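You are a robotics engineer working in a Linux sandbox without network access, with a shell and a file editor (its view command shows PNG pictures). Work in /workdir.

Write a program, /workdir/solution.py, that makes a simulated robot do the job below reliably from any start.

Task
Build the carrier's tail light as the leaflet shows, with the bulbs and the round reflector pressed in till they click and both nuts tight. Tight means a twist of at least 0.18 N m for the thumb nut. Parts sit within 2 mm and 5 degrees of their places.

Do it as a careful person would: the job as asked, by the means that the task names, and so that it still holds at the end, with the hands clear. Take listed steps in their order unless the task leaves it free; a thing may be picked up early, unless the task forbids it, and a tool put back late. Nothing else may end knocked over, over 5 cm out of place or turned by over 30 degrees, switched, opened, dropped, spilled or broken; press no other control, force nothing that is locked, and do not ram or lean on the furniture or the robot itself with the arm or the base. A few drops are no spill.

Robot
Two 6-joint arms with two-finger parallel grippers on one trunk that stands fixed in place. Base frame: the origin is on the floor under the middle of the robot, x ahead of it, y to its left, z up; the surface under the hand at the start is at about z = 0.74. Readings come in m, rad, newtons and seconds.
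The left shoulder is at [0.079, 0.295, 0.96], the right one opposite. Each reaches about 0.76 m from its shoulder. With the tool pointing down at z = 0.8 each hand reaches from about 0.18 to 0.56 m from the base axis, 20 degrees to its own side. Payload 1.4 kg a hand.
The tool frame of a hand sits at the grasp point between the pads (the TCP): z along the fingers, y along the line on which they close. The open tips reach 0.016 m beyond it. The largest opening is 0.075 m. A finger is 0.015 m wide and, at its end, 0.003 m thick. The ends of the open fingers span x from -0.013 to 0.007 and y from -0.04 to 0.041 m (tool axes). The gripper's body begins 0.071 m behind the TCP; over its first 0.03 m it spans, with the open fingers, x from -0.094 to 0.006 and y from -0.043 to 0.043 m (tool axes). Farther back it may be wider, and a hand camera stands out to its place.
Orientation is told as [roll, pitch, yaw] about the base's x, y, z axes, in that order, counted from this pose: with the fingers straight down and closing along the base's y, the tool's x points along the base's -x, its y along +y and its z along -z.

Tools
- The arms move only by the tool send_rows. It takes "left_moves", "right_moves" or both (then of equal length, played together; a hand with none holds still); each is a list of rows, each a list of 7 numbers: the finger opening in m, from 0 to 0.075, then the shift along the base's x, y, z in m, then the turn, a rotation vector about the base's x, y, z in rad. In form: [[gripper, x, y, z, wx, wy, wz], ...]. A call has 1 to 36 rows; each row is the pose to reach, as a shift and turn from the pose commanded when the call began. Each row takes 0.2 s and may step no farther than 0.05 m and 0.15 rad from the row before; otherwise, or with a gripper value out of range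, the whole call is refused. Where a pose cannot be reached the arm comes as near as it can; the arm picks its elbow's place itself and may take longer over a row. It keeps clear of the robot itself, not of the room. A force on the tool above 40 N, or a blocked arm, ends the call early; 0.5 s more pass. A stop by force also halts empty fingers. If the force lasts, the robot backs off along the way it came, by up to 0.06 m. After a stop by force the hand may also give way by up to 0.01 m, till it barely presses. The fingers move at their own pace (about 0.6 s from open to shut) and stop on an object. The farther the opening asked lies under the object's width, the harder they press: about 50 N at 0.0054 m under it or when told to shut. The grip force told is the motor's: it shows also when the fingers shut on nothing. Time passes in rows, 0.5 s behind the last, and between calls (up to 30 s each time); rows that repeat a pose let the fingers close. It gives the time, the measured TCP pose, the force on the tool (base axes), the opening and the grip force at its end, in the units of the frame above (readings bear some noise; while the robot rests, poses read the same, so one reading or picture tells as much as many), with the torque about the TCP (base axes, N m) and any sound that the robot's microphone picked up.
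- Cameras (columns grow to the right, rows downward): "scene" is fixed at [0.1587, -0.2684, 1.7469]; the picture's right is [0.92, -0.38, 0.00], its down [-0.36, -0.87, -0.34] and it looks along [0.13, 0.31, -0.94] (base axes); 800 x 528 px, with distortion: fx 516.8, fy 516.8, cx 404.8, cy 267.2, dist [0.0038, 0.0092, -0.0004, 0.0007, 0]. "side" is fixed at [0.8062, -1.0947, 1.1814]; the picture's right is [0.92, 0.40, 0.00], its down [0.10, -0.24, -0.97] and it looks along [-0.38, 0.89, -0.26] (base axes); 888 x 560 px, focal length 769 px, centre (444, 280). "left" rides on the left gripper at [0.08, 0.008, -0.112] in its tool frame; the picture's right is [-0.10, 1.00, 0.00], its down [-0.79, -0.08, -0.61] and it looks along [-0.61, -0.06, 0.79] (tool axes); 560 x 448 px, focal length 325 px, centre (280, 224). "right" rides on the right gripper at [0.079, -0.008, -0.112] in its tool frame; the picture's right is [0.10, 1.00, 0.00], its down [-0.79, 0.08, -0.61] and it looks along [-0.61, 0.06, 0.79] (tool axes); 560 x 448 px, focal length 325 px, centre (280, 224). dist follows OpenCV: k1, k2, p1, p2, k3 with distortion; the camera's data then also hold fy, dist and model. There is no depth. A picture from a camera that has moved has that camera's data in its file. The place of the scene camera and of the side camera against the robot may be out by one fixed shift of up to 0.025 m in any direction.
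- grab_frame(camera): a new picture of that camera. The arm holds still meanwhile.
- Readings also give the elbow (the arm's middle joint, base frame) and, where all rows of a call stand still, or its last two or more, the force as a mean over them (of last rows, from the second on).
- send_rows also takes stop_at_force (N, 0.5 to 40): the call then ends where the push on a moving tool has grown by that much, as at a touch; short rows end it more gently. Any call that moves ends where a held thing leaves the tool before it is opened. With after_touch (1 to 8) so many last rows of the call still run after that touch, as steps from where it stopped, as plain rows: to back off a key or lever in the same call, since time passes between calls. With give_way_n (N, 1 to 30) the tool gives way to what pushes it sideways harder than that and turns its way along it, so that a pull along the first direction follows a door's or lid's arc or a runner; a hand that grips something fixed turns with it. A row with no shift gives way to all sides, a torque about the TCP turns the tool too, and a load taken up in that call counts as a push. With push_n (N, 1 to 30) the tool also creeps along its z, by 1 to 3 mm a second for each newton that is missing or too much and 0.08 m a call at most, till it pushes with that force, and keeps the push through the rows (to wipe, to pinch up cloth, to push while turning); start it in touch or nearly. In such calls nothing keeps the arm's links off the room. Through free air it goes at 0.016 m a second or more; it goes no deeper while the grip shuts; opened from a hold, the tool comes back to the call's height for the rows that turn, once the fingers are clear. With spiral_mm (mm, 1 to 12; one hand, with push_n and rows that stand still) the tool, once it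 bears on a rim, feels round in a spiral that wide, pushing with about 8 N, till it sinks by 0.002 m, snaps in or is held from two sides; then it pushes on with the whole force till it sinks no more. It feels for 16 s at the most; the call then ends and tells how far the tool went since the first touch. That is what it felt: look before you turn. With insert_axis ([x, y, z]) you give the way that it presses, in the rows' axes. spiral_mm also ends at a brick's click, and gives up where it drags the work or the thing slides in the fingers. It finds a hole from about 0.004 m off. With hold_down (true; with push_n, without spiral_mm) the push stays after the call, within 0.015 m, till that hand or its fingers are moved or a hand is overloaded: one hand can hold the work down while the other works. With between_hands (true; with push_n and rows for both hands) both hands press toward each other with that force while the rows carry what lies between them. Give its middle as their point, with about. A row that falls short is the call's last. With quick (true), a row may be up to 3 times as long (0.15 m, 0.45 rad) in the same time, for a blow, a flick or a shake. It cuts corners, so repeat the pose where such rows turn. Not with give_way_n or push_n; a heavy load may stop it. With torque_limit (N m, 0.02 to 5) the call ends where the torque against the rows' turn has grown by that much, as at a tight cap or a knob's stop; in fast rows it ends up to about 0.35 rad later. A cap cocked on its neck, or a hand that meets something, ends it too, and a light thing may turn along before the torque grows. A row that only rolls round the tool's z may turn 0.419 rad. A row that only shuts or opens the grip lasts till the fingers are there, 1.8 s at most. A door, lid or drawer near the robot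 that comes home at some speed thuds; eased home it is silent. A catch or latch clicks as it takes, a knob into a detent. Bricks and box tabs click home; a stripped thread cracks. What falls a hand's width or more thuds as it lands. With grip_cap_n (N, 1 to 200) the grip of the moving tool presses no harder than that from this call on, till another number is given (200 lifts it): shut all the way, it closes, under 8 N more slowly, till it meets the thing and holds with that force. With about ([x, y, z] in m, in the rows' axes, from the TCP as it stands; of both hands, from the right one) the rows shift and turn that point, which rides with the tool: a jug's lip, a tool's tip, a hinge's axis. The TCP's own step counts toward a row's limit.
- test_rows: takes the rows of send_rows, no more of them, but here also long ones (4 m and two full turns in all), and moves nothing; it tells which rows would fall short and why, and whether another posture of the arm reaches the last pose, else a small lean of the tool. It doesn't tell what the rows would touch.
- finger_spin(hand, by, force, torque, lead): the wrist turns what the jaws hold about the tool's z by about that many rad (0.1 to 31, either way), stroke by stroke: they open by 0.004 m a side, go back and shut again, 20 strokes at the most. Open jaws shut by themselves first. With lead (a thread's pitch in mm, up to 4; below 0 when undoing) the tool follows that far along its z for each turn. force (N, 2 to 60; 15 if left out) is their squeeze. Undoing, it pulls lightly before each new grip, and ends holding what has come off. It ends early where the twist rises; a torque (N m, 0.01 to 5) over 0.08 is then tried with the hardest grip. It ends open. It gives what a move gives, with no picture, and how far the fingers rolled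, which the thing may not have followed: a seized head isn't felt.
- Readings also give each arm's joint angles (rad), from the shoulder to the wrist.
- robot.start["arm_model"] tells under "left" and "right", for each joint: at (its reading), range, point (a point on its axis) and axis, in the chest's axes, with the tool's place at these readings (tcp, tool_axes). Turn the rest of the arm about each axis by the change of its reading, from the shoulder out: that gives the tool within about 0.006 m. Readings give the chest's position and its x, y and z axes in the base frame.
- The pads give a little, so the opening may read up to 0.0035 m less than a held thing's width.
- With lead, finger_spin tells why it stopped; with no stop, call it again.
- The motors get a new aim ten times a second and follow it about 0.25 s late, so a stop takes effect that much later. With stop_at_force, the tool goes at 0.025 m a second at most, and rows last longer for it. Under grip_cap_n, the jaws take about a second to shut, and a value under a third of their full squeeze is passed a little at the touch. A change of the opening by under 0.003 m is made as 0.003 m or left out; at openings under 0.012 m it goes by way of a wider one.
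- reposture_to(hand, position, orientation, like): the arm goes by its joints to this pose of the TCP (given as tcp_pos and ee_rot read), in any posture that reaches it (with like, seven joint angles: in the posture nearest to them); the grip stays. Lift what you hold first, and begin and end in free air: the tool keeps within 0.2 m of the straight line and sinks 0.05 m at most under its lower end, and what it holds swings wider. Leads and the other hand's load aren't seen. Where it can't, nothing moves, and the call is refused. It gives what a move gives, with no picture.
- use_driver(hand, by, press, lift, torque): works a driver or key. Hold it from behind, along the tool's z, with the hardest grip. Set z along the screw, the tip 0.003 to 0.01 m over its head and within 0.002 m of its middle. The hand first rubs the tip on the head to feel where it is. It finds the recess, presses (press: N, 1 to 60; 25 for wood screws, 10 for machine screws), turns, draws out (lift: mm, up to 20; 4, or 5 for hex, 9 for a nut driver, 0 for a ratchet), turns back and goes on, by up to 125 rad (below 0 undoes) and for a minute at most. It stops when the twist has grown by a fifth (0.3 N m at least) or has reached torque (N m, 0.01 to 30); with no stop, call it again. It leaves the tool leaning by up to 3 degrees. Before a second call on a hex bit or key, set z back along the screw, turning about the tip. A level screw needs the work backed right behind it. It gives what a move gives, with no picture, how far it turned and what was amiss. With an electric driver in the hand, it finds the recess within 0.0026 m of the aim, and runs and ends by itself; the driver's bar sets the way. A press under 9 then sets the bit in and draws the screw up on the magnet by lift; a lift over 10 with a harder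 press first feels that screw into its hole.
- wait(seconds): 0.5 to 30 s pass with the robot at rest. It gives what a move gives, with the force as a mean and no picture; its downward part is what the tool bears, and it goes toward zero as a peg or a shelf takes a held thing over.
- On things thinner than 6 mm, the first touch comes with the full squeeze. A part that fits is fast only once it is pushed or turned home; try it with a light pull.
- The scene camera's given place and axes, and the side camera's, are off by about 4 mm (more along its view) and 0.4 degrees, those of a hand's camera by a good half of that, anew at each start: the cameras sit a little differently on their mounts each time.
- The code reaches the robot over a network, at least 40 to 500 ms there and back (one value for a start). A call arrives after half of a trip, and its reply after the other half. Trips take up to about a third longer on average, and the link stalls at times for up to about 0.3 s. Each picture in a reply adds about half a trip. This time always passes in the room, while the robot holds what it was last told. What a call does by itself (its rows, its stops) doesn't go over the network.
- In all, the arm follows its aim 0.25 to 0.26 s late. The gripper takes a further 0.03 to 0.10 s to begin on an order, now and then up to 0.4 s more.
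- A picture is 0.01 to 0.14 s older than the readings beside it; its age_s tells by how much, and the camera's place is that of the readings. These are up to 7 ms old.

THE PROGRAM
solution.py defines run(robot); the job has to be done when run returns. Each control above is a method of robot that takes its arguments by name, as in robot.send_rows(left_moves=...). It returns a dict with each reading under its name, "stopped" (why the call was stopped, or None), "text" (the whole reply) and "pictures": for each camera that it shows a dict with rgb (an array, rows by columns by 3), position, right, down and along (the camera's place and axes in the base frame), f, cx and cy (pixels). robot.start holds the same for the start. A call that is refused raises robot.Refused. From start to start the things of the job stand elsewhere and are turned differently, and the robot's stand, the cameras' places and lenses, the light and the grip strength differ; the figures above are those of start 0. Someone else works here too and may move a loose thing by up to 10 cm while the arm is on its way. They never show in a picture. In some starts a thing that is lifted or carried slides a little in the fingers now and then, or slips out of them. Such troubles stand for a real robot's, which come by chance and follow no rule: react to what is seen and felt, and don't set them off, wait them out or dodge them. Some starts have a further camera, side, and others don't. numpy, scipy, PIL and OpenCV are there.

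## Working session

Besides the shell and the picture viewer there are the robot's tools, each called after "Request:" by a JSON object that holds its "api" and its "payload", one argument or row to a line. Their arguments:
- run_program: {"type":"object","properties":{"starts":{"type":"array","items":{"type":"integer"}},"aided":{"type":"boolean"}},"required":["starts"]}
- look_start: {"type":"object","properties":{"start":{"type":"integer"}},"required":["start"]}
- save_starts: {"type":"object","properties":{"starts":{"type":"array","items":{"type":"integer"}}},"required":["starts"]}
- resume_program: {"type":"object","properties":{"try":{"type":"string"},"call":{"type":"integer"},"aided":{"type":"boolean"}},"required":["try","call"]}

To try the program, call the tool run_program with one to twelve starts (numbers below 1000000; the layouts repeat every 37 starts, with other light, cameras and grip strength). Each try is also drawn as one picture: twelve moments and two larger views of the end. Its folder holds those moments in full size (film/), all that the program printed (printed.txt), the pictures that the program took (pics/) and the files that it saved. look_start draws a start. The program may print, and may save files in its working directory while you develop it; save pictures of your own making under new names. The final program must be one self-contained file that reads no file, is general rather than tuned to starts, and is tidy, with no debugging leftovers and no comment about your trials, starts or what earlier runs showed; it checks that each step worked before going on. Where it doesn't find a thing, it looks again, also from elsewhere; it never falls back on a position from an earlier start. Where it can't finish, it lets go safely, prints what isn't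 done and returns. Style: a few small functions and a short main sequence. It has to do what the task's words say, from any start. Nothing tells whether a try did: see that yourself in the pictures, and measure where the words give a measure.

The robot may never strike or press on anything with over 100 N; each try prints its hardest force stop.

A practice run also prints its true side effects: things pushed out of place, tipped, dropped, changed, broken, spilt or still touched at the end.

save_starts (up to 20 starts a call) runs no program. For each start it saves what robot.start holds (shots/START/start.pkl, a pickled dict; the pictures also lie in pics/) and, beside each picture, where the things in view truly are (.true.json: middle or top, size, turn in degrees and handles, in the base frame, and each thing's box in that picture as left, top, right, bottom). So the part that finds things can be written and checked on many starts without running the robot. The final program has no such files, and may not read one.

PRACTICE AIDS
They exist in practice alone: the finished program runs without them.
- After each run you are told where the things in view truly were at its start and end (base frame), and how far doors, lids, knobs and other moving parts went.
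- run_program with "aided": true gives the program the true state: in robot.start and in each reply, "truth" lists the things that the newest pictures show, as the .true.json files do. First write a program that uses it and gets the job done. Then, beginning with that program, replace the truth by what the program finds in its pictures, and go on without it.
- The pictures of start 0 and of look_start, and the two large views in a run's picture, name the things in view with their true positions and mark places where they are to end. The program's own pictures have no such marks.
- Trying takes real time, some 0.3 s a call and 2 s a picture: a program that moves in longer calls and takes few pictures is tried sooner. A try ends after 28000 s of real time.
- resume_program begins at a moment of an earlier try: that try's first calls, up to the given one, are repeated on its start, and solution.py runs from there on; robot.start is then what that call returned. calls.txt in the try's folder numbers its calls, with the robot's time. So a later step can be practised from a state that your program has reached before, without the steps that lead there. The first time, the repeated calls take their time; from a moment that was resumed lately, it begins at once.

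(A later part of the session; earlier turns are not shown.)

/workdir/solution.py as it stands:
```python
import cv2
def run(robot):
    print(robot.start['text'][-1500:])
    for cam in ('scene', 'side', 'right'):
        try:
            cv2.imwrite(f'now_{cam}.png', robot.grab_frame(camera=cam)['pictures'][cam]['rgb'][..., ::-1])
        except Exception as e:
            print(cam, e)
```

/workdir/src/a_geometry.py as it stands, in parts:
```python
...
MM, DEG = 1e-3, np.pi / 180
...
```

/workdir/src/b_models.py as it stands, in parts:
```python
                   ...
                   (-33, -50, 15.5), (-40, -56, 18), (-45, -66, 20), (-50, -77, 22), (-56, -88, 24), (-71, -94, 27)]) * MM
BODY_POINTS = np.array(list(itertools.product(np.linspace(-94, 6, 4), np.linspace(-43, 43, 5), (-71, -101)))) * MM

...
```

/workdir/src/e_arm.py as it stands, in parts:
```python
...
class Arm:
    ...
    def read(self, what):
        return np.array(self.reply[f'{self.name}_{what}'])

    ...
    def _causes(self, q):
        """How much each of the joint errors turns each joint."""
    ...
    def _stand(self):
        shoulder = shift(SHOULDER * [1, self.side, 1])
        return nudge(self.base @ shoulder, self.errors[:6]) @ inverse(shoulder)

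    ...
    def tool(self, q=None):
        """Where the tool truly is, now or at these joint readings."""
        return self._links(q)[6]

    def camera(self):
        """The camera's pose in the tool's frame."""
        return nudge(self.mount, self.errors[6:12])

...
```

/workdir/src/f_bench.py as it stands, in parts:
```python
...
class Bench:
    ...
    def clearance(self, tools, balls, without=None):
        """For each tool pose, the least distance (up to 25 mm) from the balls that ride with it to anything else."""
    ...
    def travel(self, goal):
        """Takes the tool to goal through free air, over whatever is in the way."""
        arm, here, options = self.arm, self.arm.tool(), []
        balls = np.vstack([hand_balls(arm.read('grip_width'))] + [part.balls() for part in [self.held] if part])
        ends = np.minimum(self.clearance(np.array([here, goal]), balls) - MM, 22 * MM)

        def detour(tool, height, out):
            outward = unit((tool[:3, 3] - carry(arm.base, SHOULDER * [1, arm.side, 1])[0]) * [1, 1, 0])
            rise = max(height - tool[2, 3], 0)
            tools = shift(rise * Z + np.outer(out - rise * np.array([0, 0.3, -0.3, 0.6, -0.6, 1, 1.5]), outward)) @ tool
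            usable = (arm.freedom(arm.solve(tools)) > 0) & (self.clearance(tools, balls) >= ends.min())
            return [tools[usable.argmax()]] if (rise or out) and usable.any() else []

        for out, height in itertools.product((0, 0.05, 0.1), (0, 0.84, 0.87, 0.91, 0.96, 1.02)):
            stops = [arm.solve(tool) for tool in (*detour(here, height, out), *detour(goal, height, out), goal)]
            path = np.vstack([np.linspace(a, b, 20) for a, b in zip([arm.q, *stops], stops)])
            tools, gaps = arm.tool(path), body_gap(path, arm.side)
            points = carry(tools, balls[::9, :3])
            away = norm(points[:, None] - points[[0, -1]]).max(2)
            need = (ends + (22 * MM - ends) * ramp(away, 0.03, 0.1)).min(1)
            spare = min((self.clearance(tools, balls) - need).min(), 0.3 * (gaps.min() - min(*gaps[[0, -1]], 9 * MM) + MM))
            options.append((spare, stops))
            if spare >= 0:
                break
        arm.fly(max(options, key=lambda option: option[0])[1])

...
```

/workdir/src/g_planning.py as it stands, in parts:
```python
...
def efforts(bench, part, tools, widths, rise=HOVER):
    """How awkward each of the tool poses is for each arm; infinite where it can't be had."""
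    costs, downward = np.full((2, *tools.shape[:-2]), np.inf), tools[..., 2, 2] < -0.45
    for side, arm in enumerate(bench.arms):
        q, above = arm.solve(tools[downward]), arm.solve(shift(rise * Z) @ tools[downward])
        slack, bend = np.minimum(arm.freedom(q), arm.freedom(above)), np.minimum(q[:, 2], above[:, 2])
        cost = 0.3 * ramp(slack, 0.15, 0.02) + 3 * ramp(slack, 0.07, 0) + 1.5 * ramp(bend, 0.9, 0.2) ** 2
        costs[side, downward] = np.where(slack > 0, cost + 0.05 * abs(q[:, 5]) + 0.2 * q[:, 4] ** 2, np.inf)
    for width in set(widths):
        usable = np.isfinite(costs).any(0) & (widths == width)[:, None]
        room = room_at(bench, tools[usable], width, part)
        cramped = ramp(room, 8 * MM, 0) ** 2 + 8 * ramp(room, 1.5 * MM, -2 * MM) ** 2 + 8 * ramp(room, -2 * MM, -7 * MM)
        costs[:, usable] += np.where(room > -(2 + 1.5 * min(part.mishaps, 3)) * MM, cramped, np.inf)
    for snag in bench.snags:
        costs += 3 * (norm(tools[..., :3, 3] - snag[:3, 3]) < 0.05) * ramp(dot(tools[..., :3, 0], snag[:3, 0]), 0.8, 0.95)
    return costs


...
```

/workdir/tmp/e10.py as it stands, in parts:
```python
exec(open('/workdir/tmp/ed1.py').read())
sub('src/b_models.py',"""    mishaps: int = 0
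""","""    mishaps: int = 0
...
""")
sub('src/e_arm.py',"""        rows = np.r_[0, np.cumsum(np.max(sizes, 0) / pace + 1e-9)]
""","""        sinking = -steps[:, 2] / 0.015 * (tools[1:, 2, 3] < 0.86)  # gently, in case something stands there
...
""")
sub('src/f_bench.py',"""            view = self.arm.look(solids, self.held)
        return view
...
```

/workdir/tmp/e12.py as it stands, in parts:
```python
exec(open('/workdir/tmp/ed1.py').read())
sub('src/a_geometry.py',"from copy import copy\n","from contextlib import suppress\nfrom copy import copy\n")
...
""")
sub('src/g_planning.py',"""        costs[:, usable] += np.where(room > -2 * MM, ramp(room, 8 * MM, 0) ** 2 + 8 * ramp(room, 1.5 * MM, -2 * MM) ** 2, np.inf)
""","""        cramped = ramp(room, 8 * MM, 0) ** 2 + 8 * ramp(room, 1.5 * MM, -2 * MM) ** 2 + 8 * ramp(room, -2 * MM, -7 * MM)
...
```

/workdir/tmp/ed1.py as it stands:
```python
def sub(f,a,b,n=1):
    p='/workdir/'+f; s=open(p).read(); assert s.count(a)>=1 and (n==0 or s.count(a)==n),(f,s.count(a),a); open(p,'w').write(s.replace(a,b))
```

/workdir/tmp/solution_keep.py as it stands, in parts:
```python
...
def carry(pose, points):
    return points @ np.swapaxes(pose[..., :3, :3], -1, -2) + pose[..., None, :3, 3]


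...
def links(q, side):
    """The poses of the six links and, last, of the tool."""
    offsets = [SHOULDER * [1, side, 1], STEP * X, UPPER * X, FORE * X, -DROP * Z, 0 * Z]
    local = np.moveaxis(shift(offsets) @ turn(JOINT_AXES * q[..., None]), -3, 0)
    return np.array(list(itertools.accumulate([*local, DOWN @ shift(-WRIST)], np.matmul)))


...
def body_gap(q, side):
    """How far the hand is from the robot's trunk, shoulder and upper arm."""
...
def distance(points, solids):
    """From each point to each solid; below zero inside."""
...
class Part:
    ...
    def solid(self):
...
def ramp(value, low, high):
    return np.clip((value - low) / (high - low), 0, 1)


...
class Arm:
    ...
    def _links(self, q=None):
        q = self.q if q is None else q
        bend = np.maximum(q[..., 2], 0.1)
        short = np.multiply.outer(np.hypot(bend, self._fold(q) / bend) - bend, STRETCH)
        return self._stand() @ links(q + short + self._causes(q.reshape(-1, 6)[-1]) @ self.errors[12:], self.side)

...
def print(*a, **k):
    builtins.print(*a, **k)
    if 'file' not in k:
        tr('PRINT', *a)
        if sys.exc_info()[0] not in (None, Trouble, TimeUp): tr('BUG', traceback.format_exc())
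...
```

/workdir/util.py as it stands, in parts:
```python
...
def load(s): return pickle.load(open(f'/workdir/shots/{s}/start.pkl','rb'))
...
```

Request:
{"api": "resume_program", "payload": {
  "try": "036_start31",
  "call": 609,
  "aided": true
}}

```text
start 31: the program ran to its end; ended at 820 s after 3 calls; force stops 0; side effects: tail bulb4 is still touched; tail cup3 is still touched; picture: runs/037_start31/film.png
truly, at the start (base frame, m): reflector cup middle [0.596, 0.202, 0.76], turned -135.0 degrees; orange lens middle [0.329, 0.152, 0.773], turned -90.0 degrees; reflector cup middle [0.711, 0.231, 0.751], turned -15.0 degrees; red lens middle [0.299, 0.073, 0.773], turned 14.0 degrees; reflector cup middle [0.389, 0.264, 0.76], turned 74.0 degrees; red lens middle [0.303, -0.328, 0.773], turned -178.0 degrees; reflector cup middle [0.467, 0.255, 0.76], turned -158.0 degrees; white lens middle [0.306, -0.018, 0.773], turned 46.0 degrees; reflector cup middle [0.402, 0.202, 0.76], turned -166.0 degrees; red lens middle [0.296, 0.225, 0.773], turned -98.0 degrees; lens bezel middle [0.57, -0.03, 0.763], turned -90.0 degrees; push-fit bulb middle [0.608, -0.316, 0.758], turned 71.0 degrees; push-fit bulb middle [0.56, -0.303, 0.758], turned 150.0 degrees; push-fit bulb middle [0.5, -0.34, 0.767], turned -90.0 degrees; push-fit bulb middle [0.472, -0.305, 0.758], turned 72.0 degrees; push-fit bulb middle [0.38, -0.266, 0.758], turned 40.0 degrees
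truly, at the end (base frame, m): reflector cup middle [0.473, -0.086, 0.78], turned -166.0 degrees; orange lens middle [0.329, 0.152, 0.773], turned -90.0 degrees; reflector cup middle [0.473, -0.143, 0.78], turned -54.0 degrees; red lens middle [0.299, 0.073, 0.773], turned 14.0 degrees; reflector cup middle [0.474, 0.082, 0.78], turned 154.0 degrees; red lens middle [0.303, -0.328, 0.773], turned -178.0 degrees; reflector cup middle [0.474, -0.03, 0.78], turned -136.0 degrees; white lens middle [0.306, -0.018, 0.773], turned 46.0 degrees; reflector cup middle [0.474, 0.026, 0.78], turned -77.0 degrees; red lens middle [0.296, 0.225, 0.773], turned -98.0 degrees; lens bezel middle [0.57, -0.03, 0.763], turned -90.0 degrees; push-fit bulb middle [0.637, -0.316, 0.75], turned 172.0 degrees; push-fit bulb middle [0.473, 0.082, 0.787], turned -62.0 degrees; push-fit bulb middle [0.473, -0.142, 0.787], turned -48.0 degrees; push-fit bulb middle [0.472, -0.305, 0.758], turned 162.0 degrees; push-fit bulb middle [0.374, -0.209, 0.777], turned 94.0 degrees
clock: 818.8
left_tcp_pos: [0.2597, 0.4687, 0.991]
left_ee_rot: [-0.007, 0.003, 0.504]
left_contact_force: [1.0, 0.0, -1.0]
left_ft_torque: [0.03, 0.01, 0.01]
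left_grip_width: 0.0
left_gripper_force: 11.0
left_joint angles: [-0.675, 0.127, 0.0, 1.646, 1.372, 1.566, -0.171]
left_elbow: [0.102, 0.334, 1.222]
right_tcp_pos: [0.3819, -0.1924, 0.801]
right_ee_rot: [0.037, 0.902, 1.511]
right_contact_force: [-6.4, -4.5, 5.6]
right_ft_torque: [-0.1, 0.17, -0.07]
right_grip_width: 0.0174
right_gripper_force: 33.5
right_joint angles: [0.665, 1.185, 0.0, 1.189, 1.492, 2.169, -0.595]
right_elbow: [0.268, -0.1371, 1.0591]
right joints allow a turn about the tool's z of: [2.618, -1.396]
the right forearm leant on something, up to 12 N
chest position: [-0.0002, -0.0001, 0.9599]
chest axes: [[1.0, 0.0, 0.0002], [0.0, 1.0, 0.0], [-0.0002, 0.0, 1.0]]
```

```bash
cd /workdir && cp tmp/solution_keep.py solution.py; ls runs/037_start31; ./py - <<'E'
import cv2,glob,numpy as np
a=cv2.imread('runs/037_start31/now_scene.png'); 
ims=[cv2.resize(a[60:330,300:620],None,fx=2.5,fy=2.5,interpolation=cv2.INTER_CUBIC)]
b=cv2.imread('runs/037_start31/now_side.png')
if b is not None: ims.append(cv2.resize(b[150:420,250:570],None,fx=2.5,fy=2.5,interpolation=cv2.INTER_CUBIC))
cv2.imwrite('tmp/x.png',np.hstack(ims))
E
```

```text
calls.txt
film
film.png
now_right.png
now_scene.png
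now_side.png
pics
printed.txt
solution.py
```

View /workdir/tmp/x.png

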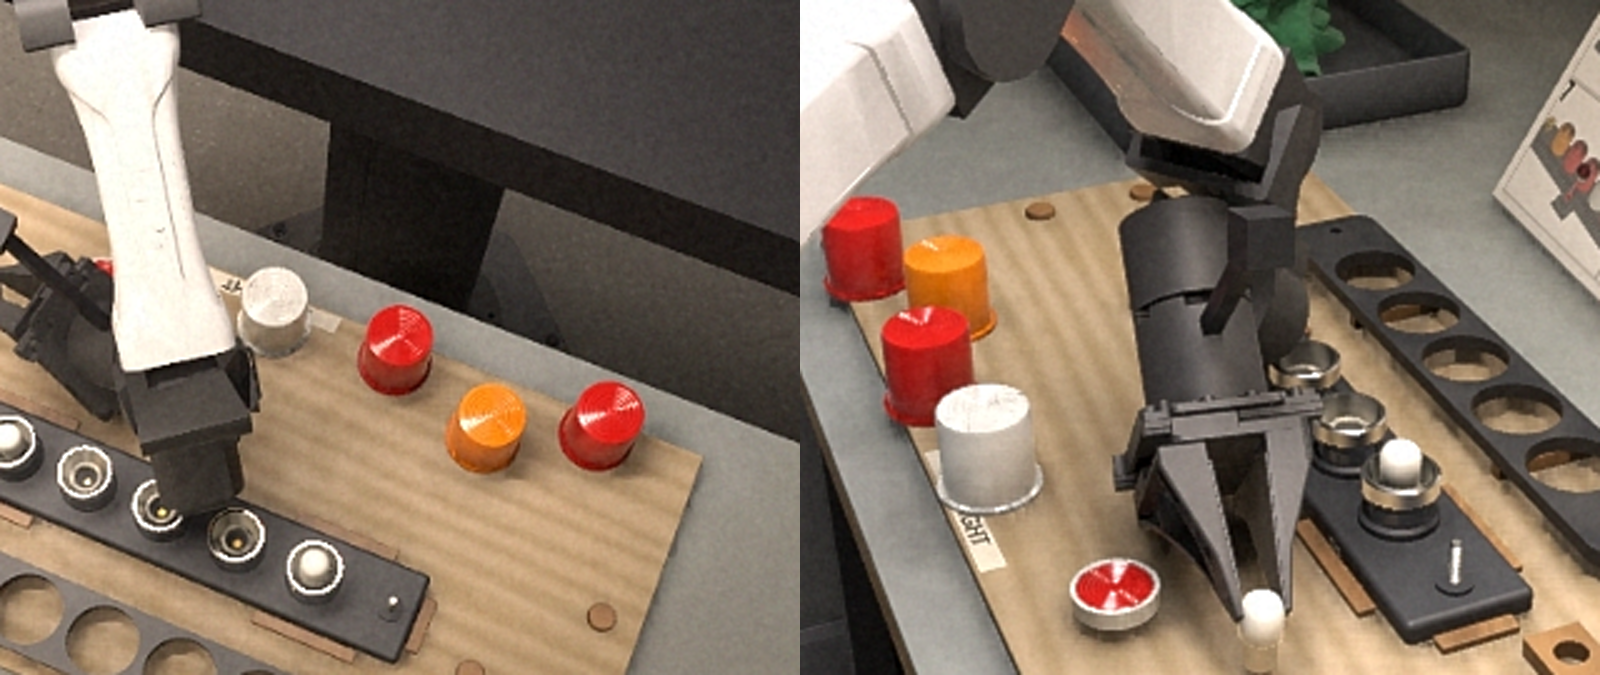

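```bash
cd /workdir && cat > tmp/p3.py <<'E'
from dv import *
np.set_printoptions(precision=3,suppress=True)
for run in sorted(glob.glob('runs/03[2-6]_*')):
    cks=sorted(int(os.path.basename(f)[:-4]) for f in glob.glob(run+'/ck/*.pkl'))
    if not cks: continue
    D={c:pickle.load(open(f'{run}/ck/{c}.pkl','rb'))[1] for c in cks}
    best=[]
    for l in open(run+'/lags.txt'):
        a=l.split(); n=int(a[0]); c=max([c for c in cks if c<=n],default=None)
        if c is None: continue
        q=np.array(a[-6:],float); arm=Arm.__new__(Arm); vars(arm).update(D[c]['arms'][0 if a[1]=='1' else 1])
        w=carry(arm._links(q)[3],np.array([.066,0,-.074]))
        S=np.array([*D[c]['room'],*FIXTURE_SOLIDS,*(Part(*p).solid() for p in D[c]['parts'])])
        g=distance(w,S)[0]; best.append((round(float(g.min()),3),n,int(g.argmin()),a[4]))
    print(run[5:],sorted(best)[0],[b for b in sorted(best) if abs(b[1]-sorted(best)[0][1])>30][:1])
E
./py tmp/p3.py
```

```text
032_start17 (0.015, 253, 2, 'slide') [(0.043, 433, 48, 'let_go')]
032_start18 (0.064, 200, 2, 'fly') [(0.07, 651, 26, 'let_go')]
032_start21 (0.05, 106, 2, 'fly') [(0.057, 151, 2, 'fly')]
032_start22 (0.034, 499, 2, 'approach') [(0.047, 392, 1, 'slide')]
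032_start23 (0.041, 654, 48, 'approach') [(0.074, 99, 2, 'fly')]
032_start24 (0.042, 702, 3, 'slide') [(0.044, 601, 3, 'slide')]
032_start25 (0.062, 350, 48, 'slide') [(0.079, 52, 2, 'fly')]
032_start28 (0.061, 845, 2, 'slide') [(0.063, 316, 4, 'slide')]
032_start30 (0.056, 90, 2, 'fly') [(0.068, 133, 2, 'fly')]
032_start53 (0.038, 790, 50, 'slide') [(0.076, 417, 25, 'approach')]
033_start26 (0.094, 139, 42, 'slide') [(0.118, 214, 3, 'take')]
033_start6 (0.097, 186, 41, 'approach') [(0.165, 129, 42, 'take')]
033_start9 (0.09, 97, 22, 'take') [(0.117, 59, 36, 'fly')]
034_start26 (0.119, 132, 38, 'slide') [(0.171, 99, 4, 'slide')]
034_start30 (0.109, 67, 4, 'approach') []
034_start33 (0.198, 45, 4, 'fly') []
034_start6 (0.099, 139, 42, 'take') [(0.163, 107, 21, 'slide')]
034_start9 (0.048, 190, 34, 'let_go') [(0.065, 131, 34, 'approach')]
035_start43 (0.056, 187, 1, 'let_go') [(0.156, 91, 3, 'fly')]
035_start6 (0.153, 83, 37, 'look_at') [(0.194, 52, 4, 'approach')]
035_start9 (0.082, 159, 21, 'slide') [(0.095, 110, 51, 'fly')]
036_start13 (0.064, 1824, 46, 'approach') [(0.081, 337, 0, 'slide')]
036_start19 (0.045, 540, 0, 'slide') [(0.046, 328, 2, 'fly')]
036_start26 (0.107, 973, 5, 'fly') [(0.108, 1333, 2, 'take')]
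036_start31 (0.037, 609, 46, 'slide') [(0.052, 161, 2, 'fly')]
036_start32 (0.044, 767, 3, 'slide') [(0.07, 1129, 4, 'fly')]
036_start33 (0.042, 507, 1, 'slide') [(0.076, 1454, 44, 'take')]
036_start35 (0.047, 587, 3, 'let_go') [(0.068, 121, 2, 'take')]
036_start36 (0.055, 764, 50, 'approach') [(0.088, 207, 2, 'take')]
036_start6 (0.051, 559, 2, 'approach') [(0.06, 158, 2, 'fly')]
036_start9 (0.08, 1547, 46, 'slide') [(0.09, 749, 48, 'fly')]
```

```bash
cd /workdir && cat tmp/r1.py; cat > tmp/e1.py <<'E'
exec(open('/workdir/tmp/ed1.py').read())
sub('src/e_arm.py', """    def camera(self):
""", """    def wrist(self, q):
        return self._links(q)[3]

    def camera(self):
""")
sub('src/b_models.py', """BODY_POINTS = np.array(""", """WRIST_MOTOR = np.array([(35, 0, -74, 37), (66, 0, -74, 37)]) * MM  # as balls that ride with the wrist's bend
BODY_POINTS = np.array(""")
sub('src/g_planning.py', """        cost = 0.3 * ramp(slack, 0.15, 0.02)""", """        slack[slack > 0] = np.minimum(slack[slack > 0], 12 * bench.clearance(arm.wrist(q[slack > 0]), WRIST_MOTOR))
        cost = 0.3 * ramp(slack, 0.15, 0.02)""")
sub('src/f_bench.py', """            tools, gaps = arm.tool(path), body_gap(path, arm.side)
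""", """            tools = arm.tool(path)
            gaps = np.minimum(body_gap(path, arm.side), self.clearance(arm.wrist(path), WRIST_MOTOR))
""")
E
cp -r src tmp/src_before; ./py tmp/e1.py
```

```text
from dv import *
class Fake:
    def __init__(s,n): s.start=load(n%37)
def fake_bench(s):
    if isinstance(s,str):
        ck=min(glob.glob(rundir(s)+'/ck/*.pkl'),key=lambda f:int(os.path.basename(f)[:-4])); d=pickle.load(open(ck,'rb'))[1]
        b=Bench(Fake(0))
        for a,e in zip(b.arms,d['arms']): vars(a).update(e)
        b.parts=[Part(*p) for p in d['parts']]; b.room=d['room']; b.room[-1][2:4]=TRUNK_CORNER[:2]; b.room[-1][6]=TRUNK_CORNER[2]; return b
    L=log(RUNS[s]); b=Bench(Fake(s)); P=[Part(*p) for p in pickle.load(open(f'tmp/parts{s}.pkl','rb'))]; base=L['base']
    for a in b.arms:
        a.base=base; e=[v['errors'] for v in L['views'] if v['arm']==a.name][-1]; a.errors[:len(e)]=e
    b.room+=[P[1].solid(),[*base[:2, 3], *TRUNK_CORNER[:2], np.arctan2(*base[1::-1, 0]), 0, TRUNK_CORNER[2], 0]]; T=true_parts(s)
    b.parts=[p for p in P if p.kind in('bezel','nut','reflector') or p.kind!='leaflet' and min(norm(t['at']-p.middle) for t in T if t['kind']==p.kind)<.005]
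    return b
def lean(h): return np.arctan2(h[0,2],-h[2,2])/DEG
def dry(b):
    o=''
    for p in b.parts:
        if p.kind=='bezel': p.colour=''
    for kind in SEATS:
      seats=[s for s in leaflet_seats() if s.kind==kind]; o+=' |'+kind[:3]
      for _ in range(25):
        if not [p for p in b.parts if not p.seated and seats_for(p,seats)]: break
        p=next_part(b,seats); pl=plan(b,p,seats_for(p,seats)); ot=in_the_way(b,p)
        if ot: o+=' {%s %.1f}'%(ot.kind,pl.cost); pl,p=min((pl,p),(plan(b,ot,seats_for(ot,seats)),ot),key=lambda x:x[0].cost)
        o+=' %d:%s%s(%.1f)'%(angle(p.axis,Z)/DEG,pl.arm.name[0],('w%.0f'%(pl.width*1e3) if pl.width!=holds(p.kind).widths[0] else '')+' %d'%round(lean(pl.hold))+('c' if min(abs(carry(pl.hold,np.outer([WAISTS[p.kind][0],10.5],MM*Z))[:,2]-.013))<1e-5 else ''),pl.cost)+('' if pl.goal.seated else '>%d'%round(angle(pl.goal.axis,Z)/DEG))
        if not np.isfinite(pl.cost): o+='!!%s'%(p.middle*1e3).round(); b.parts.remove(p); continue
        p.pose=pl.goal.pose
        if pl.goal.seated:
            p.seated=True; seats.remove(pl.goal)
            if p.kind=='nut':
                try: a,T=stroke_of(b,p,pl.goal); o+='[%s%d]'%(a.name[0],len(T))
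                except Trouble: o+='[!!]'
        elif p.axis[2]>.95: p.pose=resting(p.kind,p.middle*[1,1,0]+BOARD*Z,0,0).pose
    return o
if sys.argv[0].endswith('r1.py'):
  import resource
  for s in sys.argv[1:]:
    b=fake_bench(int(s) if s.isdigit() else s); t=time.time(); o=dry(b)
    print(s,'%.0fs %dMB'%(time.time()-t,resource.getrusage(0).ru_maxrss//1024),o,flush=True)
```

```bash
cd /workdir && grep -n 'def rundir' -A3 dv.py; R="032_start17 032_start22 032_start53 032_start30 036_start19 036_start31 036_start33 036_start6 036_start9 036_start13"; (./py tmp/r1.py 032_start17 032_start22 032_start53 032_start30 036_start19 > tmp/after1.txt 2>&1 &  ./py tmp/r1.py 036_start31 036_start33 036_start6 036_start9 036_start13 > tmp/after2.txt 2>&1; wait); cat tmp/after1.txt tmp/after2.txt
```

```text
46:def rundir(r): return sorted(glob.glob(f'/workdir/runs/{int(r):03d}_*'))[0] if str(r).isdigit() else sorted(glob.glob(f'/workdir/runs/*{r}'))[-1]
47-def view(r,n):
48-    v=unpack(pickle.load(open(f'{rundir(r)}/views/{n}.pkl','rb'))); v.parts=[Part(*p) for p in v.d['parts']]; v.held=v.d['held'] and Part(v.d['held'][0],v.tool@v.d['held'][1]); v.solids=v.d['solids']; return v
Traceback (most recent call last):
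  File "/workdir/tmp/r1.py", line 40, in <module>
    b=fake_bench(int(s) if s.isdigit() else s); t=time.time(); o=dry(b)
                                                                 ~~~^^^
  File "/workdir/tmp/r1.py", line 25, in dry
    p=next_part(b,seats); pl=plan(b,p,seats_for(p,seats)); ot=in_the_way(b,p)
  File "/workdir/src/i_job.py", line 39, in next_part
    return min(loose(), key=effort)
  File "/workdir/src/i_job.py", line 32, in effort
    taking = -10 if part.near_seat else min(picking(bench, part)[0].min(), 10)
                                            ~~~~~~~^^^^^^^^^^^^^
  File "/workdir/src/g_planning.py", line 139, in picking
    costs = efforts(bench, part, tools, ways.widths)
  File "/workdir/src/g_planning.py", line 73, in efforts
    slack[slack > 0] = np.minimum(slack[slack > 0], 12 * bench.clearance(arm.wrist(q[slack > 0]), WRIST_MOTOR))
                                                                         ~~~~~~~~~^^^^^^^^^^^^^^
  File "/workdir/src/e_arm.py", line 75, in wrist
    return self._links(q)[3]
           ~~~~~~~~~~~^^^
  File "/workdir/src/e_arm.py", line 68, in _links
    return self._stand() @ links(q + short + self._causes(q.reshape(-1, 6)[-1]) @ self.errors[12:], self.side)
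                                                          ~~~~~~~~~~~~~~~~^^^^
IndexError: index -1 is out of bounds for axis 0 with size 0
Traceback (most recent call last):
  File "/workdir/tmp/r1.py", line 40, in <module>
    b=fake_bench(int(s) if s.isdigit() else s); t=time.time(); o=dry(b)
                                                                 ~~~^^^
  File "/workdir/tmp/r1.py", line 25, in dry
    p=next_part(b,seats); pl=plan(b,p,seats_for(p,seats)); ot=in_the_way(b,p)
  File "/workdir/src/i_job.py", line 39, in next_part
    return min(loose(), key=effort)
  File "/workdir/src/i_job.py", line 32, in effort
    taking = -10 if part.near_seat else min(picking(bench, part)[0].min(), 10)
                                            ~~~~~~~^^^^^^^^^^^^^
  File "/workdir/src/g_planning.py", line 139, in picking
    costs = efforts(bench, part, tools, ways.widths)
  File "/workdir/src/g_planning.py", line 73, in efforts
    slack[slack > 0] = np.minimum(slack[slack > 0], 12 * bench.clearance(arm.wrist(q[slack > 0]), WRIST_MOTOR))
                                                                         ~~~~~~~~~^^^^^^^^^^^^^^
  File "/workdir/src/e_arm.py", line 75, in wrist
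    return self._links(q)[3]
           ~~~~~~~~~~~^^^
  File "/workdir/src/e_arm.py", line 68, in _links
    return self._stand() @ links(q + short + self._causes(q.reshape(-1, 6)[-1]) @ self.errors[12:], self.side)
                                                          ~~~~~~~~~~~~~~~~^^^^
IndexError: index -1 is out of bounds for axis 0 with size 0
```

```bash
cd /workdir && cat > tmp/e1.py <<'E'
exec(open('/workdir/tmp/ed1.py').read())
sub('src/e_arm.py', """        return self._links(q)[3]
""", """        return self._stand() @ links(q + self._causes(self.q) @ self.errors[12:], self.side)[3]
""")
E
./py tmp/e1.py; (./py tmp/r1.py 032_start17 032_start22 032_start53 032_start30 036_start19 > tmp/after1.txt 2>&1 &  ./py tmp/r1.py 036_start31 036_start33 036_start6 036_start9 036_start13 > tmp/after2.txt 2>&1; wait); cat tmp/after1.txt tmp/after2.txt
```

```text
032_start17 64s 146MB  |cup 0:l 0(0.1) 0:l 0(0.1) 0:l 5(0.3) 0:l -30(1.2) 70:l -35(2.0) |bul 89:r -65(4.6)>10 0:l 0(1.1) 85:r 45(4.1)>0 0:r 0(1.0) 88:r 55(5.0)>10 0:r 0(1.0) 91:r -100(6.4)>90 89:r -55(3.7)>0 0:r 0(1.1) 90:rw36 -90(6.9)>90 89:r -55(3.7)>0 0:l 0(1.1) |len 0:l -5(0.1) 0:r 0(0.1) 0:r 0(0.1) 0:r 0(0.1) 22:r -5(0.1) |bez 0:r 0(0.8) |nut 0:r 0(0.2)[r27] 0:r 0(0.8)[l22] |ref 0:r 5(0.4)
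032_start22 85s 202MB  |cup 0:l 0(0.0) 0:l 0(0.0) 0:l 0(0.1) 0:l -5(0.1) 24:l -30(1.2) |bul 0:r 0(1.0) 90:r -100(6.3)>90 89:r -55(3.7)>0 0:l 0(1.0) 88:l 70(6.8)>90 89:l -55(3.5)>0 0:l 0(1.0) 90:r -90(7.7)>90 89:r -55(3.4)>0 0:l 0(1.0) 90:l -75(8.7)>90 89:l -55(3.5)>0 0:r 0(1.1) |len 0:r -5(0.1) 0:l 0(0.1) 0:l -5(0.1) 0:l -5(0.2) 14:l 0(0.1) |bez 0:l -5(1.0) |nut 0:r 0(0.3)[r21] 0:r 0(2.0)>0 0:l 0(0.2)[l27] |ref 0:r 0c(0.4)
032_start53 68s 202MB  |cup 0:l 0(0.2) 0:r 5(0.3) 0:l 10(0.5) 0:l -25(1.0) 0:l -35(1.4) |bul 0:r 0(1.1) 89:r 40(3.9)>0 0:r 0(1.1) 90:l 45(4.2)>0 0:l 0(1.2) 89:rw36 -90(7.5)>90 89:r -55(3.7)>0 0:r 0(1.1) 89:r 45c(6.1)>5 0:r 0(1.2) |len 0:r -5(0.1) 0:l 10(0.5) 0:r 0(0.2) 0:r 0(0.1) 0:l 5(0.3) |bez 0:r 25(2.5) |nut 0:r 0(0.5)[r27] 0:r -30(2.2)>0 0:l 0(0.3)[l22] |ref 0:r 5(0.6)
032_start30 62s 202MB  |cup 0:l 0(0.3) 0:l 5(0.3) 0:l -25(0.7) 0:l -30(1.1) 0:l -50(3.4)>0 0:r 0(0.1) |bul 0:r 0(1.2) 0:r 0(1.2) 89:r -70(4.6)>10 0:l 0(1.2) 88:r 55(5.2)>10 0:r 0(1.2) 89:r 90(7.0)>90 89:r -55(4.0)>0 0:l 5(1.5) |len 0:r 0(0.2) 0:l 5(0.4) 0:l 0(0.3) 0:r 0(0.1) 11:r 0(0.3) |bez 0:r 25(3.1) |nut 0:r 0(0.5)[r26] 0:r -25(2.2)>0 0:l 0(0.3)[l23] |ref 0:r 5(0.6)
036_start19 81s 202MB  |cup 0:l -15(0.4) 0:l 10(0.5) 0:l -25(0.8) 0:l -50(2.2)>0 0:r 0(0.1) 70:l -35(1.4) |bul 0:r 0(1.1) 87:r 65(5.0)>10 0:r 0(1.1) 88:r 50(3.8)>0 0:r 0(1.2) 89:r 40(4.2)>0 0:l 0(1.3) 89:r -125c(11.2)>90 89:r -55(4.0)>0 0:r 5(1.7) |len 0:l 5(0.4) 0:r 0(0.1) 0:l -20(0.7) 0:r 0(0.3) 0:r 5(0.3) |bez 0:r 25(3.0) |nut 0:r 0(0.5)[r27] 88:r -120(4.8)>90 89:l -55(2.6)>0 0:l 0(0.4)[l14] |ref 0:r 5(0.6)
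036_start31 60s 192MB  |cup 0:l 5(0.2) 0:l 5(0.2) 0:l 10(0.5) 0:l -30(1.0) 0:l -45(2.4) |bul 0:r 0(1.2) 0:r 0(1.2) 87:r -65(4.1)>5 0:l 0(1.1) 87:r 45(4.8)>5 0:r 0(1.3) 86:r -60(6.6)>0 0:l 0(1.2) |len 0:l 5(0.2) 0:l 0(0.3) 0:r 0(0.1) 0:r 0(0.2) 0:r 0(0.4) |bez 0:r 25(3.2) |nut 0:r -30(2.1)>0 0:r 0(0.2)[r26] 0:r -45(2.3)>0 0:l 0(0.3)[l24] |ref 0:r 5(0.6)
036_start33 68s 200MB  |cup 0:l 0(0.1) 0:l 0(0.3) 0:l 10(0.6) 0:l -35(1.4) 23:l -35(1.4) |bul 0:r 0(1.1) 0:r 0(1.2) 88:l 50(3.3)>0 0:l 0(1.1) 89:r -55(3.4)>0 0:r 0(1.2) 88:r -65(4.4)>5 0:l 0(1.2) |len 0:l 0(0.2) 0:r 0(0.1) 0:r 0(0.2) 0:l 0(0.3) 0:l -20(0.7) |bez 0:r 25(3.0) |nut 0:r 0(0.5)[r26] 179:r 130c(8.6)>90 89:r -55(2.4)>0 0:l 0(0.3)[l23] |ref 24:r 0(0.7)
036_start6 80s 200MB  |cup 0:l 5(0.2) 0:l 10(0.4) 0:l 15(0.7) 0:l -30(1.1) 0:l -50(2.8)>0 0:r -20(0.5) |bul 0:r 5(2.2) 86:l 45(3.7)>0 0:l 0(1.2) 88:l 60(5.0)>10 0:l 5(1.7) 89:r -70(8.5)>10 0:l 15(3.1) 89:rw36 -90(13.1)>90 89:r -55(6.0)>0 0:r 15(3.6) |len 0:l 5(0.3) 0:l 10(0.5) 0:r -25(0.8) 0:r 15(0.6) 0:l -25(0.9) |bez 0:lw11 -45(10.0)>0 0:l 0(4.0) |nut 0:r -45(2.4)>0 0:l 0(0.4)[l17] 0:rw27 -50c(14.8)>8 0:r 0(0.5)[r8] |ref 24:r 15(0.9)
036_start9 105s 202MB  |cup 0:l 0(0.1) 0:l 0(0.2) 0:l -20(0.6) 0:l -30(1.2) 23:l -40(1.7) |bul 0:r 0(1.1) 86:r -60(4.0)>5 0:r 0(1.1) 89:r -95(6.0)>90 89:r -55(3.5)>0 0:l 0(1.1) 88:r 50c(7.7)>5 0:r 0(1.1) {lens 13.0} 0:r 20(1.6)>0 88:rw36 -90(7.1)>90 89:l -50(3.8)>0 0:r 0(1.2) |len 0:l 0(0.2) 0:r -5(0.1) 0:l -15(0.4) 0:r 0(0.2) 0:r 0(0.1) |bez 0:r 20(1.7) |nut 0:r -45(2.3)>0 0:l 0(0.2)[l23] 61:r -95(4.4)>90 89:r -50(2.4)>0 0:r 0(0.3)[r27] |ref 0:r 0(0.6)
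036_start13 92s 202MB  |cup 0:l -5(0.1) 0:l 0(0.1) 0:l 10(0.4) 0:l -45(2.3) 71:l -30(1.0) |bul 85:r 50(4.2)>5 0:l 0(1.1) 88:r 90(5.5)>90 89:r -55(3.5)>0 0:l 0(1.1) 87:r 45(3.9)>0 0:r 0(1.2) 89:r -105(6.3)>90 89:r -60(3.6)>0 0:l 0(1.2) 88:r -125(7.4)>90 89:l -55(3.7)>0 0:l 0(1.3) |len 0:r 0(0.2) 0:l -5(0.1) 0:l 5(0.3) 0:r -25(1.0) 0:l 0(0.1) |bez 0:l 25(2.5) |nut 0:r 0(0.6)[r22] 61:r -100(4.3)>90 89:l -55(2.4)>0 0:l 0(0.2)[l26] |ref 0:r 5(0.5)
```

```bash
cd /workdir && p() { echo "=== $1 $2"; sed -n "$(( $2 - $3 )),$2p" runs/$1/trace.txt | cut -c1-130; }; p 036_start35 427 14; p 036_start19 1732 26; p 036_start26 1588 22
```

```text
=== 036_start35 427
 #331 374s send_r r n1 [1.2 0.4 -0.3]  tcp[399.9 -189.8 788.5] F[0.4 0.6 0.1] T0.04 w32.6/0 
 #332 375s send_r r n1 [-1.1 -1.1 0.4]  tcp[398.1 -191.0 788.5] F[-1.4 -0.9  0.6] T-0.02 w32.6/0 
 #333 376s send_r r n1 [1.2 0.7 -0.3]  tcp[399.4 -190.7 787.3] F[ 0.9  0.5 -0.3] T0.02 w32.6/0 
 #334 377s send_r r n1 [4.8 1.5 9.1]  tcp[401.9 -189.2 793.1] F[ 0.2 -1.2 -4.6] T0.05 w32.6/0 
 #335 378s send_r r n1 [-2.4 -0.9 0.5]  tcp[402.4 -189.7 795.6] F[ 5.7  2.2 -1.5] T0.06 w32.6/0 
 #336 378s send_r r n1 [-2.8 -0.8 0.6]  tcp[399.7 -191.0 796.8] F[ 5.4  2.4 -1.3] T0.02 w32.6/0 
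 #337 380s send_r r n2 [-2.6 -1.0 -11.2]  tcp[398.1 -191.3 790.1] F[0.4 0.1 0.7] T0.00 w32.6/0 
 #338 380s send_r r n1 [1.2 0.7 -0.3]  tcp[399.0 -190.8 789.2] F[0.5 0.1 1.1] T0.03 w32.6/0 
 #339 381s send_r r n1 [0.4 0.3 -0.1]  tcp[398.1 -191.0 787.7] F[-1.8 -0.2  0.4] T0.00 w32.6/0 
 #340 382s send_r r n1 [1.2 0.6 -0.3]  tcp[399.3 -190.6 786.8] F[-0.5  0.4  0.9] T0.01 w32.6/0 
 #341 383s send_r r n1 [4.6 0.9 10.5]  tcp[401.7 -190.1 792.4] F[ 0.5  0.4 -1.2] T0.00 w32.6/0 
 #342 383s send_r r n1 [-1.9 -0.5 0.4]  tcp[402.1 -190.1 795.7] F[-1.1 -1.7 -0.1] T0.01 w32.6/0 
 #343 384s send_r r n1 [-3.1 -0.9 0.7]  tcp[399.8 -190.3 796.1] F[ 0.9  0.2 -0.9] T-0.03 w32.6/0 
   approached [26.0 -310.3 778.1] miss [0.3 0.1 5.5]
PRINT trying again: the fingers met something over the bulb
=== 036_start19 1732
 #1381 1717s send_r r n1 [2.0 0.4 0.3]  tcp[563.3 -318.1 791.4] F[-0.7 -0.1  0. ] T-0.02 w37.0/0 
 #1382 1718s send_r r n2 [-0.5 -1.6 -9.1]  tcp[563.7 -320.5 785.8] F[ 4.6 -0.2  0.5] T-0.05 w37.0/0 
 #1383 1719s send_r r n1 [-0.4 1.7 0.4]  tcp[563.4 -319.5 785.6] F[ 8.7 -0.8 -0.2] T-0.07 w37.0/0 
 #1384 1720s send_r r n1 [0.1 1.0 0.2]  tcp[563.1 -317.3 784.5] F[ 0.9 -0.9 -0.5] T-0.04 w37.0/0 
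 #1385 1721s send_r r n1 [2.7 -2.4 -0.3]  tcp[564.0 -318.2 784.1] F[-3.4 -0.1  0.3] T0.03 w37.0/0 
 #1386 1722s send_r r n1 [-0.5 0.7 0.1]  tcp[564.9 -318.6 784.3] F[1.5 0.9 0.6] T0.00 w37.0/0 
 #1387 1722s send_r r n1 [-1.1 0.8 0.1]  tcp[564.3 -317.9 782.8] F[-6.4  1.5  0.1] T-0.04 w37.0/0 
 #1388 1723s send_r r n1 [-0.6 0.2 -0.0]  tcp[564.7 -317.7 783.6] F[ 9.5 -1.4 -1.9] T0.02 w37.0/0 
 #1389 1724s send_r r n2 [-1.1 -1.1 -12.8]  tcp[563.0 -318.6 772.9] F[-0.9 -0.5  0.3] T0.04 w37.0/0 
 #1390 1725s send_r r n1 [0.5 0.5 0.2]  tcp[563.7 -319.3 772.0] F[ 1.7 -0.2  0.3] T0.01 w37.0/0 
 #1391 1726s send_r r n1 [-0.5 0.8 0.1]  tcp[562.8 -319.6 771.6] F[-11.    1.8   1. ] T-0.10 w37.0/0 
 #1392 1727s send_r r n1 [0.9 0.7 0.3]  tcp[562.5 -317.9 768.9] F[ 1.7 -0.5 -0.2] T-0.01 w37.0/0 
 #1393 1728s send_r r n1 [3.6 -0.4 0.3]  tcp[565.1 -317.8 769.4] F[-1.8  0.8  0.6] T0.00 w37.0/0 
 #1394 1729s send_r r n1 [-1.9 -1.9 -0.7]  tcp[564.3 -319.5 768.8] F[-1.1  0.4  0.5] T-0.02 w37.0/0 
 #1395 1730s send_r r n1 [-0.8 0.9 0.1]  tcp[564.4 -317.8 769.2] F[1.8 0.1 0.2] T0.02 w37.0/0 
 #1396 1731s send_r r n2 [3.4 -1.2 11.9]  tcp[565.4 -317.9 776.4] F[ 3.9 -1.5 -0.3] T0.04 w37.0/0 
 #1397 1732s send_r r n1 [-1.6 0.4 -0.1]  tcp[563.5 -317.9 778.0] F[-7.1  1.8  0. ] T0.00 w37.0/0 
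 #1398 1732s send_r r n1 [-3.9 0.1 -10.9]  tcp[562.6 -317.6 772.0] F[-10.6   1.4   0.2] T-0.06 w37.0/0 
 #1399 1733s send_r r n1 [2.5 -0.3 0.2]  tcp[564.3 -318.1 771.6] F[-5.3  0.3 -0.1] T-0.01 w37.0/0 
 #1400 1734s send_r r n1 [-1.4 0.2 -0.1]  tcp[563.5 -318.7 770.0] F[ 2.3 -0.7  0.6] T0.01 w37.0/0 
 #1401 1735s send_r r n2 [4.6 -0.5 12.1]  tcp[564.7 -319.3 774.1] F[-1.3  0.  -1.5] T-0.03 w37.0/0 
 #1402 1736s send_r r n1 [-1.1 0.7 0.0]  tcp[565.6 -319.5 776.5] F[ 3.  -0.5 -0.5] T0.00 w37.0/0 
 #1403 1737s send_r r n1 [-1.9 1.0 -0.0]  tcp[562.8 -318.4 777.9] F[-10.6   1.5   0.1] T0.07 w37.0/0 
 #1404 1738s send_r r n1 [2.1 -0.1 0.2]  tcp[567.5 -319.1 782.6] F[-6.4  1.3 -0.6] T-0.01 w37.0/0 
 #1405 1739s send_r r n1 [-4.8 0.6 -0.4]  tcp[563.5 -317.8 781.7] F[ 4.8 -0.4  0.2] T0.02 w37.0/0 
   approached [92.4 -290.7 761.6] miss [0.0 0.2 6.7]
PRINT trying again: the fingers met something over the nut
=== 036_start26 1588
 #1284 1621s send_r l n1 [-0.3 -1.4 0.7]  tcp[370.9 -124.3 812.2] F[ 0.5 -0.7  1.6] T0.03 w59.2/0 
 #1285 1622s send_r l n1 [-0.4 -1.4 0.7]  tcp[370.4 -124.5 810.7] F[-4.6  3.2  1.9] T0.06 w59.2/0 
 #1286 1623s send_r l n1 [0.6 -0.7 0.2]  tcp[369.1 -126.8 811.7] F[ 4.8 -2.7 -0.2] T-0.05 w59.2/0 
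 #1287 1624s send_r l n1 [-0.5 2.1 -0.9]  tcp[368.7 -124.1 808.4] F[ 4.9 -4.2 -0.1] T-0.02 w59.2/0 
 #1288 1624s send_r l n1 [2.4 -2.2 0.6]  tcp[371.1 -125.6 809.6] F[ 0.7 -0.6  0.6] T-0.03 w59.2/0 
 #1289 1625s send_r l n1 [-2.1 0.8 0.0]  tcp[367.6 -125.1 807.1] F[-5.7  7.3  0.9] T0.06 w59.2/0 
 #1290 1626s send_r l n1 [-1.2 0.4 -6.4]  tcp[369.2 -126.4 807.2] F[-4.1  5.   1. ] T-0.07 w59.2/0 
 #1291 1627s send_r l n1 [0.6 0.5 -0.4]  tcp[370.3 -125.4 807.2] F[ 1.3 -0.9  0.6] T-0.01 w59.2/0 
 #1292 1628s send_r l n1 [-1.0 0.1 -4.5]  tcp[368.4 -125.7 801.8] F[-0.9  0.5  1. ] T-0.03 w59.2/0 
 #1293 1629s send_r l n1 [2.3 -1.7 0.3]  tcp[370.6 -126.0 800.7] F[-1.2  0.4  1. ] T-0.01 w59.2/0 
 #1294 1630s send_r l n1 [-1.8 1.9 -0.5]  tcp[369.3 -125.5 798.9] F[-1.   0.   0.5] T-0.01 w59.2/0 
 #1295 1630s send_r l n1 [1.2 -1.3 0.4]  tcp[369.6 -125.3 799.4] F[ 2.4 -1.7  0.1] T0.00 w59.2/0 
 #1296 1631s send_r l n1 [-0.2 -0.9 0.4]  tcp[369.0 -125.7 799.1] F[-1.   0.9 -0.1] T-0.02 w59.2/0 
 #1297 1632s send_r l n1 [0.4 -0.5 0.1]  tcp[370.0 -126.2 798.4] F[ 1.8 -1.1  0.1] T-0.03 w59.2/0 
 #1298 1633s send_r l n2 [2.8 -2.6 14.5]  tcp[370.1 -126.9 804.9] F[ 1.9 -0.4 -1.5] T-0.03 w59.2/0 
 #1299 1634s send_r l n1 [-0.1 1.0 -0.5]  tcp[371.4 -127.1 807.7] F[ 3.3 -3.2 -0.3] T0.00 w59.2/0 
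 #1300 1635s send_r l n1 [-1.4 1.3 -0.4]  tcp[369.6 -126.5 808.4] F[ 9.1 -8.8 -1.5] T0.02 w59.2/0 
 #1301 1636s send_r l n1 [-0.0 0.4 -0.2]  tcp[369.0 -125.5 806.8] F[-5.   4.8 -0.4] T-0.10 w59.2/0 
 #1302 1637s send_r l n1 [1.7 -2.4 0.8]  tcp[371.5 -127.3 809.2] F[-1.   1.1 -1.1] T-0.03 w59.2/0 
 #1303 1638s send_r l n1 [-1.7 1.3 -0.3]  tcp[370.6 -126.7 810.0] F[-1.2  1.6  0.2] T0.00 w59.2/0 
 #1304 1638s send_r l n1 [-0.7 0.7 -0.2]  tcp[370.0 -125.9 809.9] F[-1.3  0.5 -0.2] T0.04 w59.2/0 
   approached [-144.6 -184.0 783.0] miss [0.1 -0.1 6.6]
PRINT trying again: the fingers met something over the lens
```

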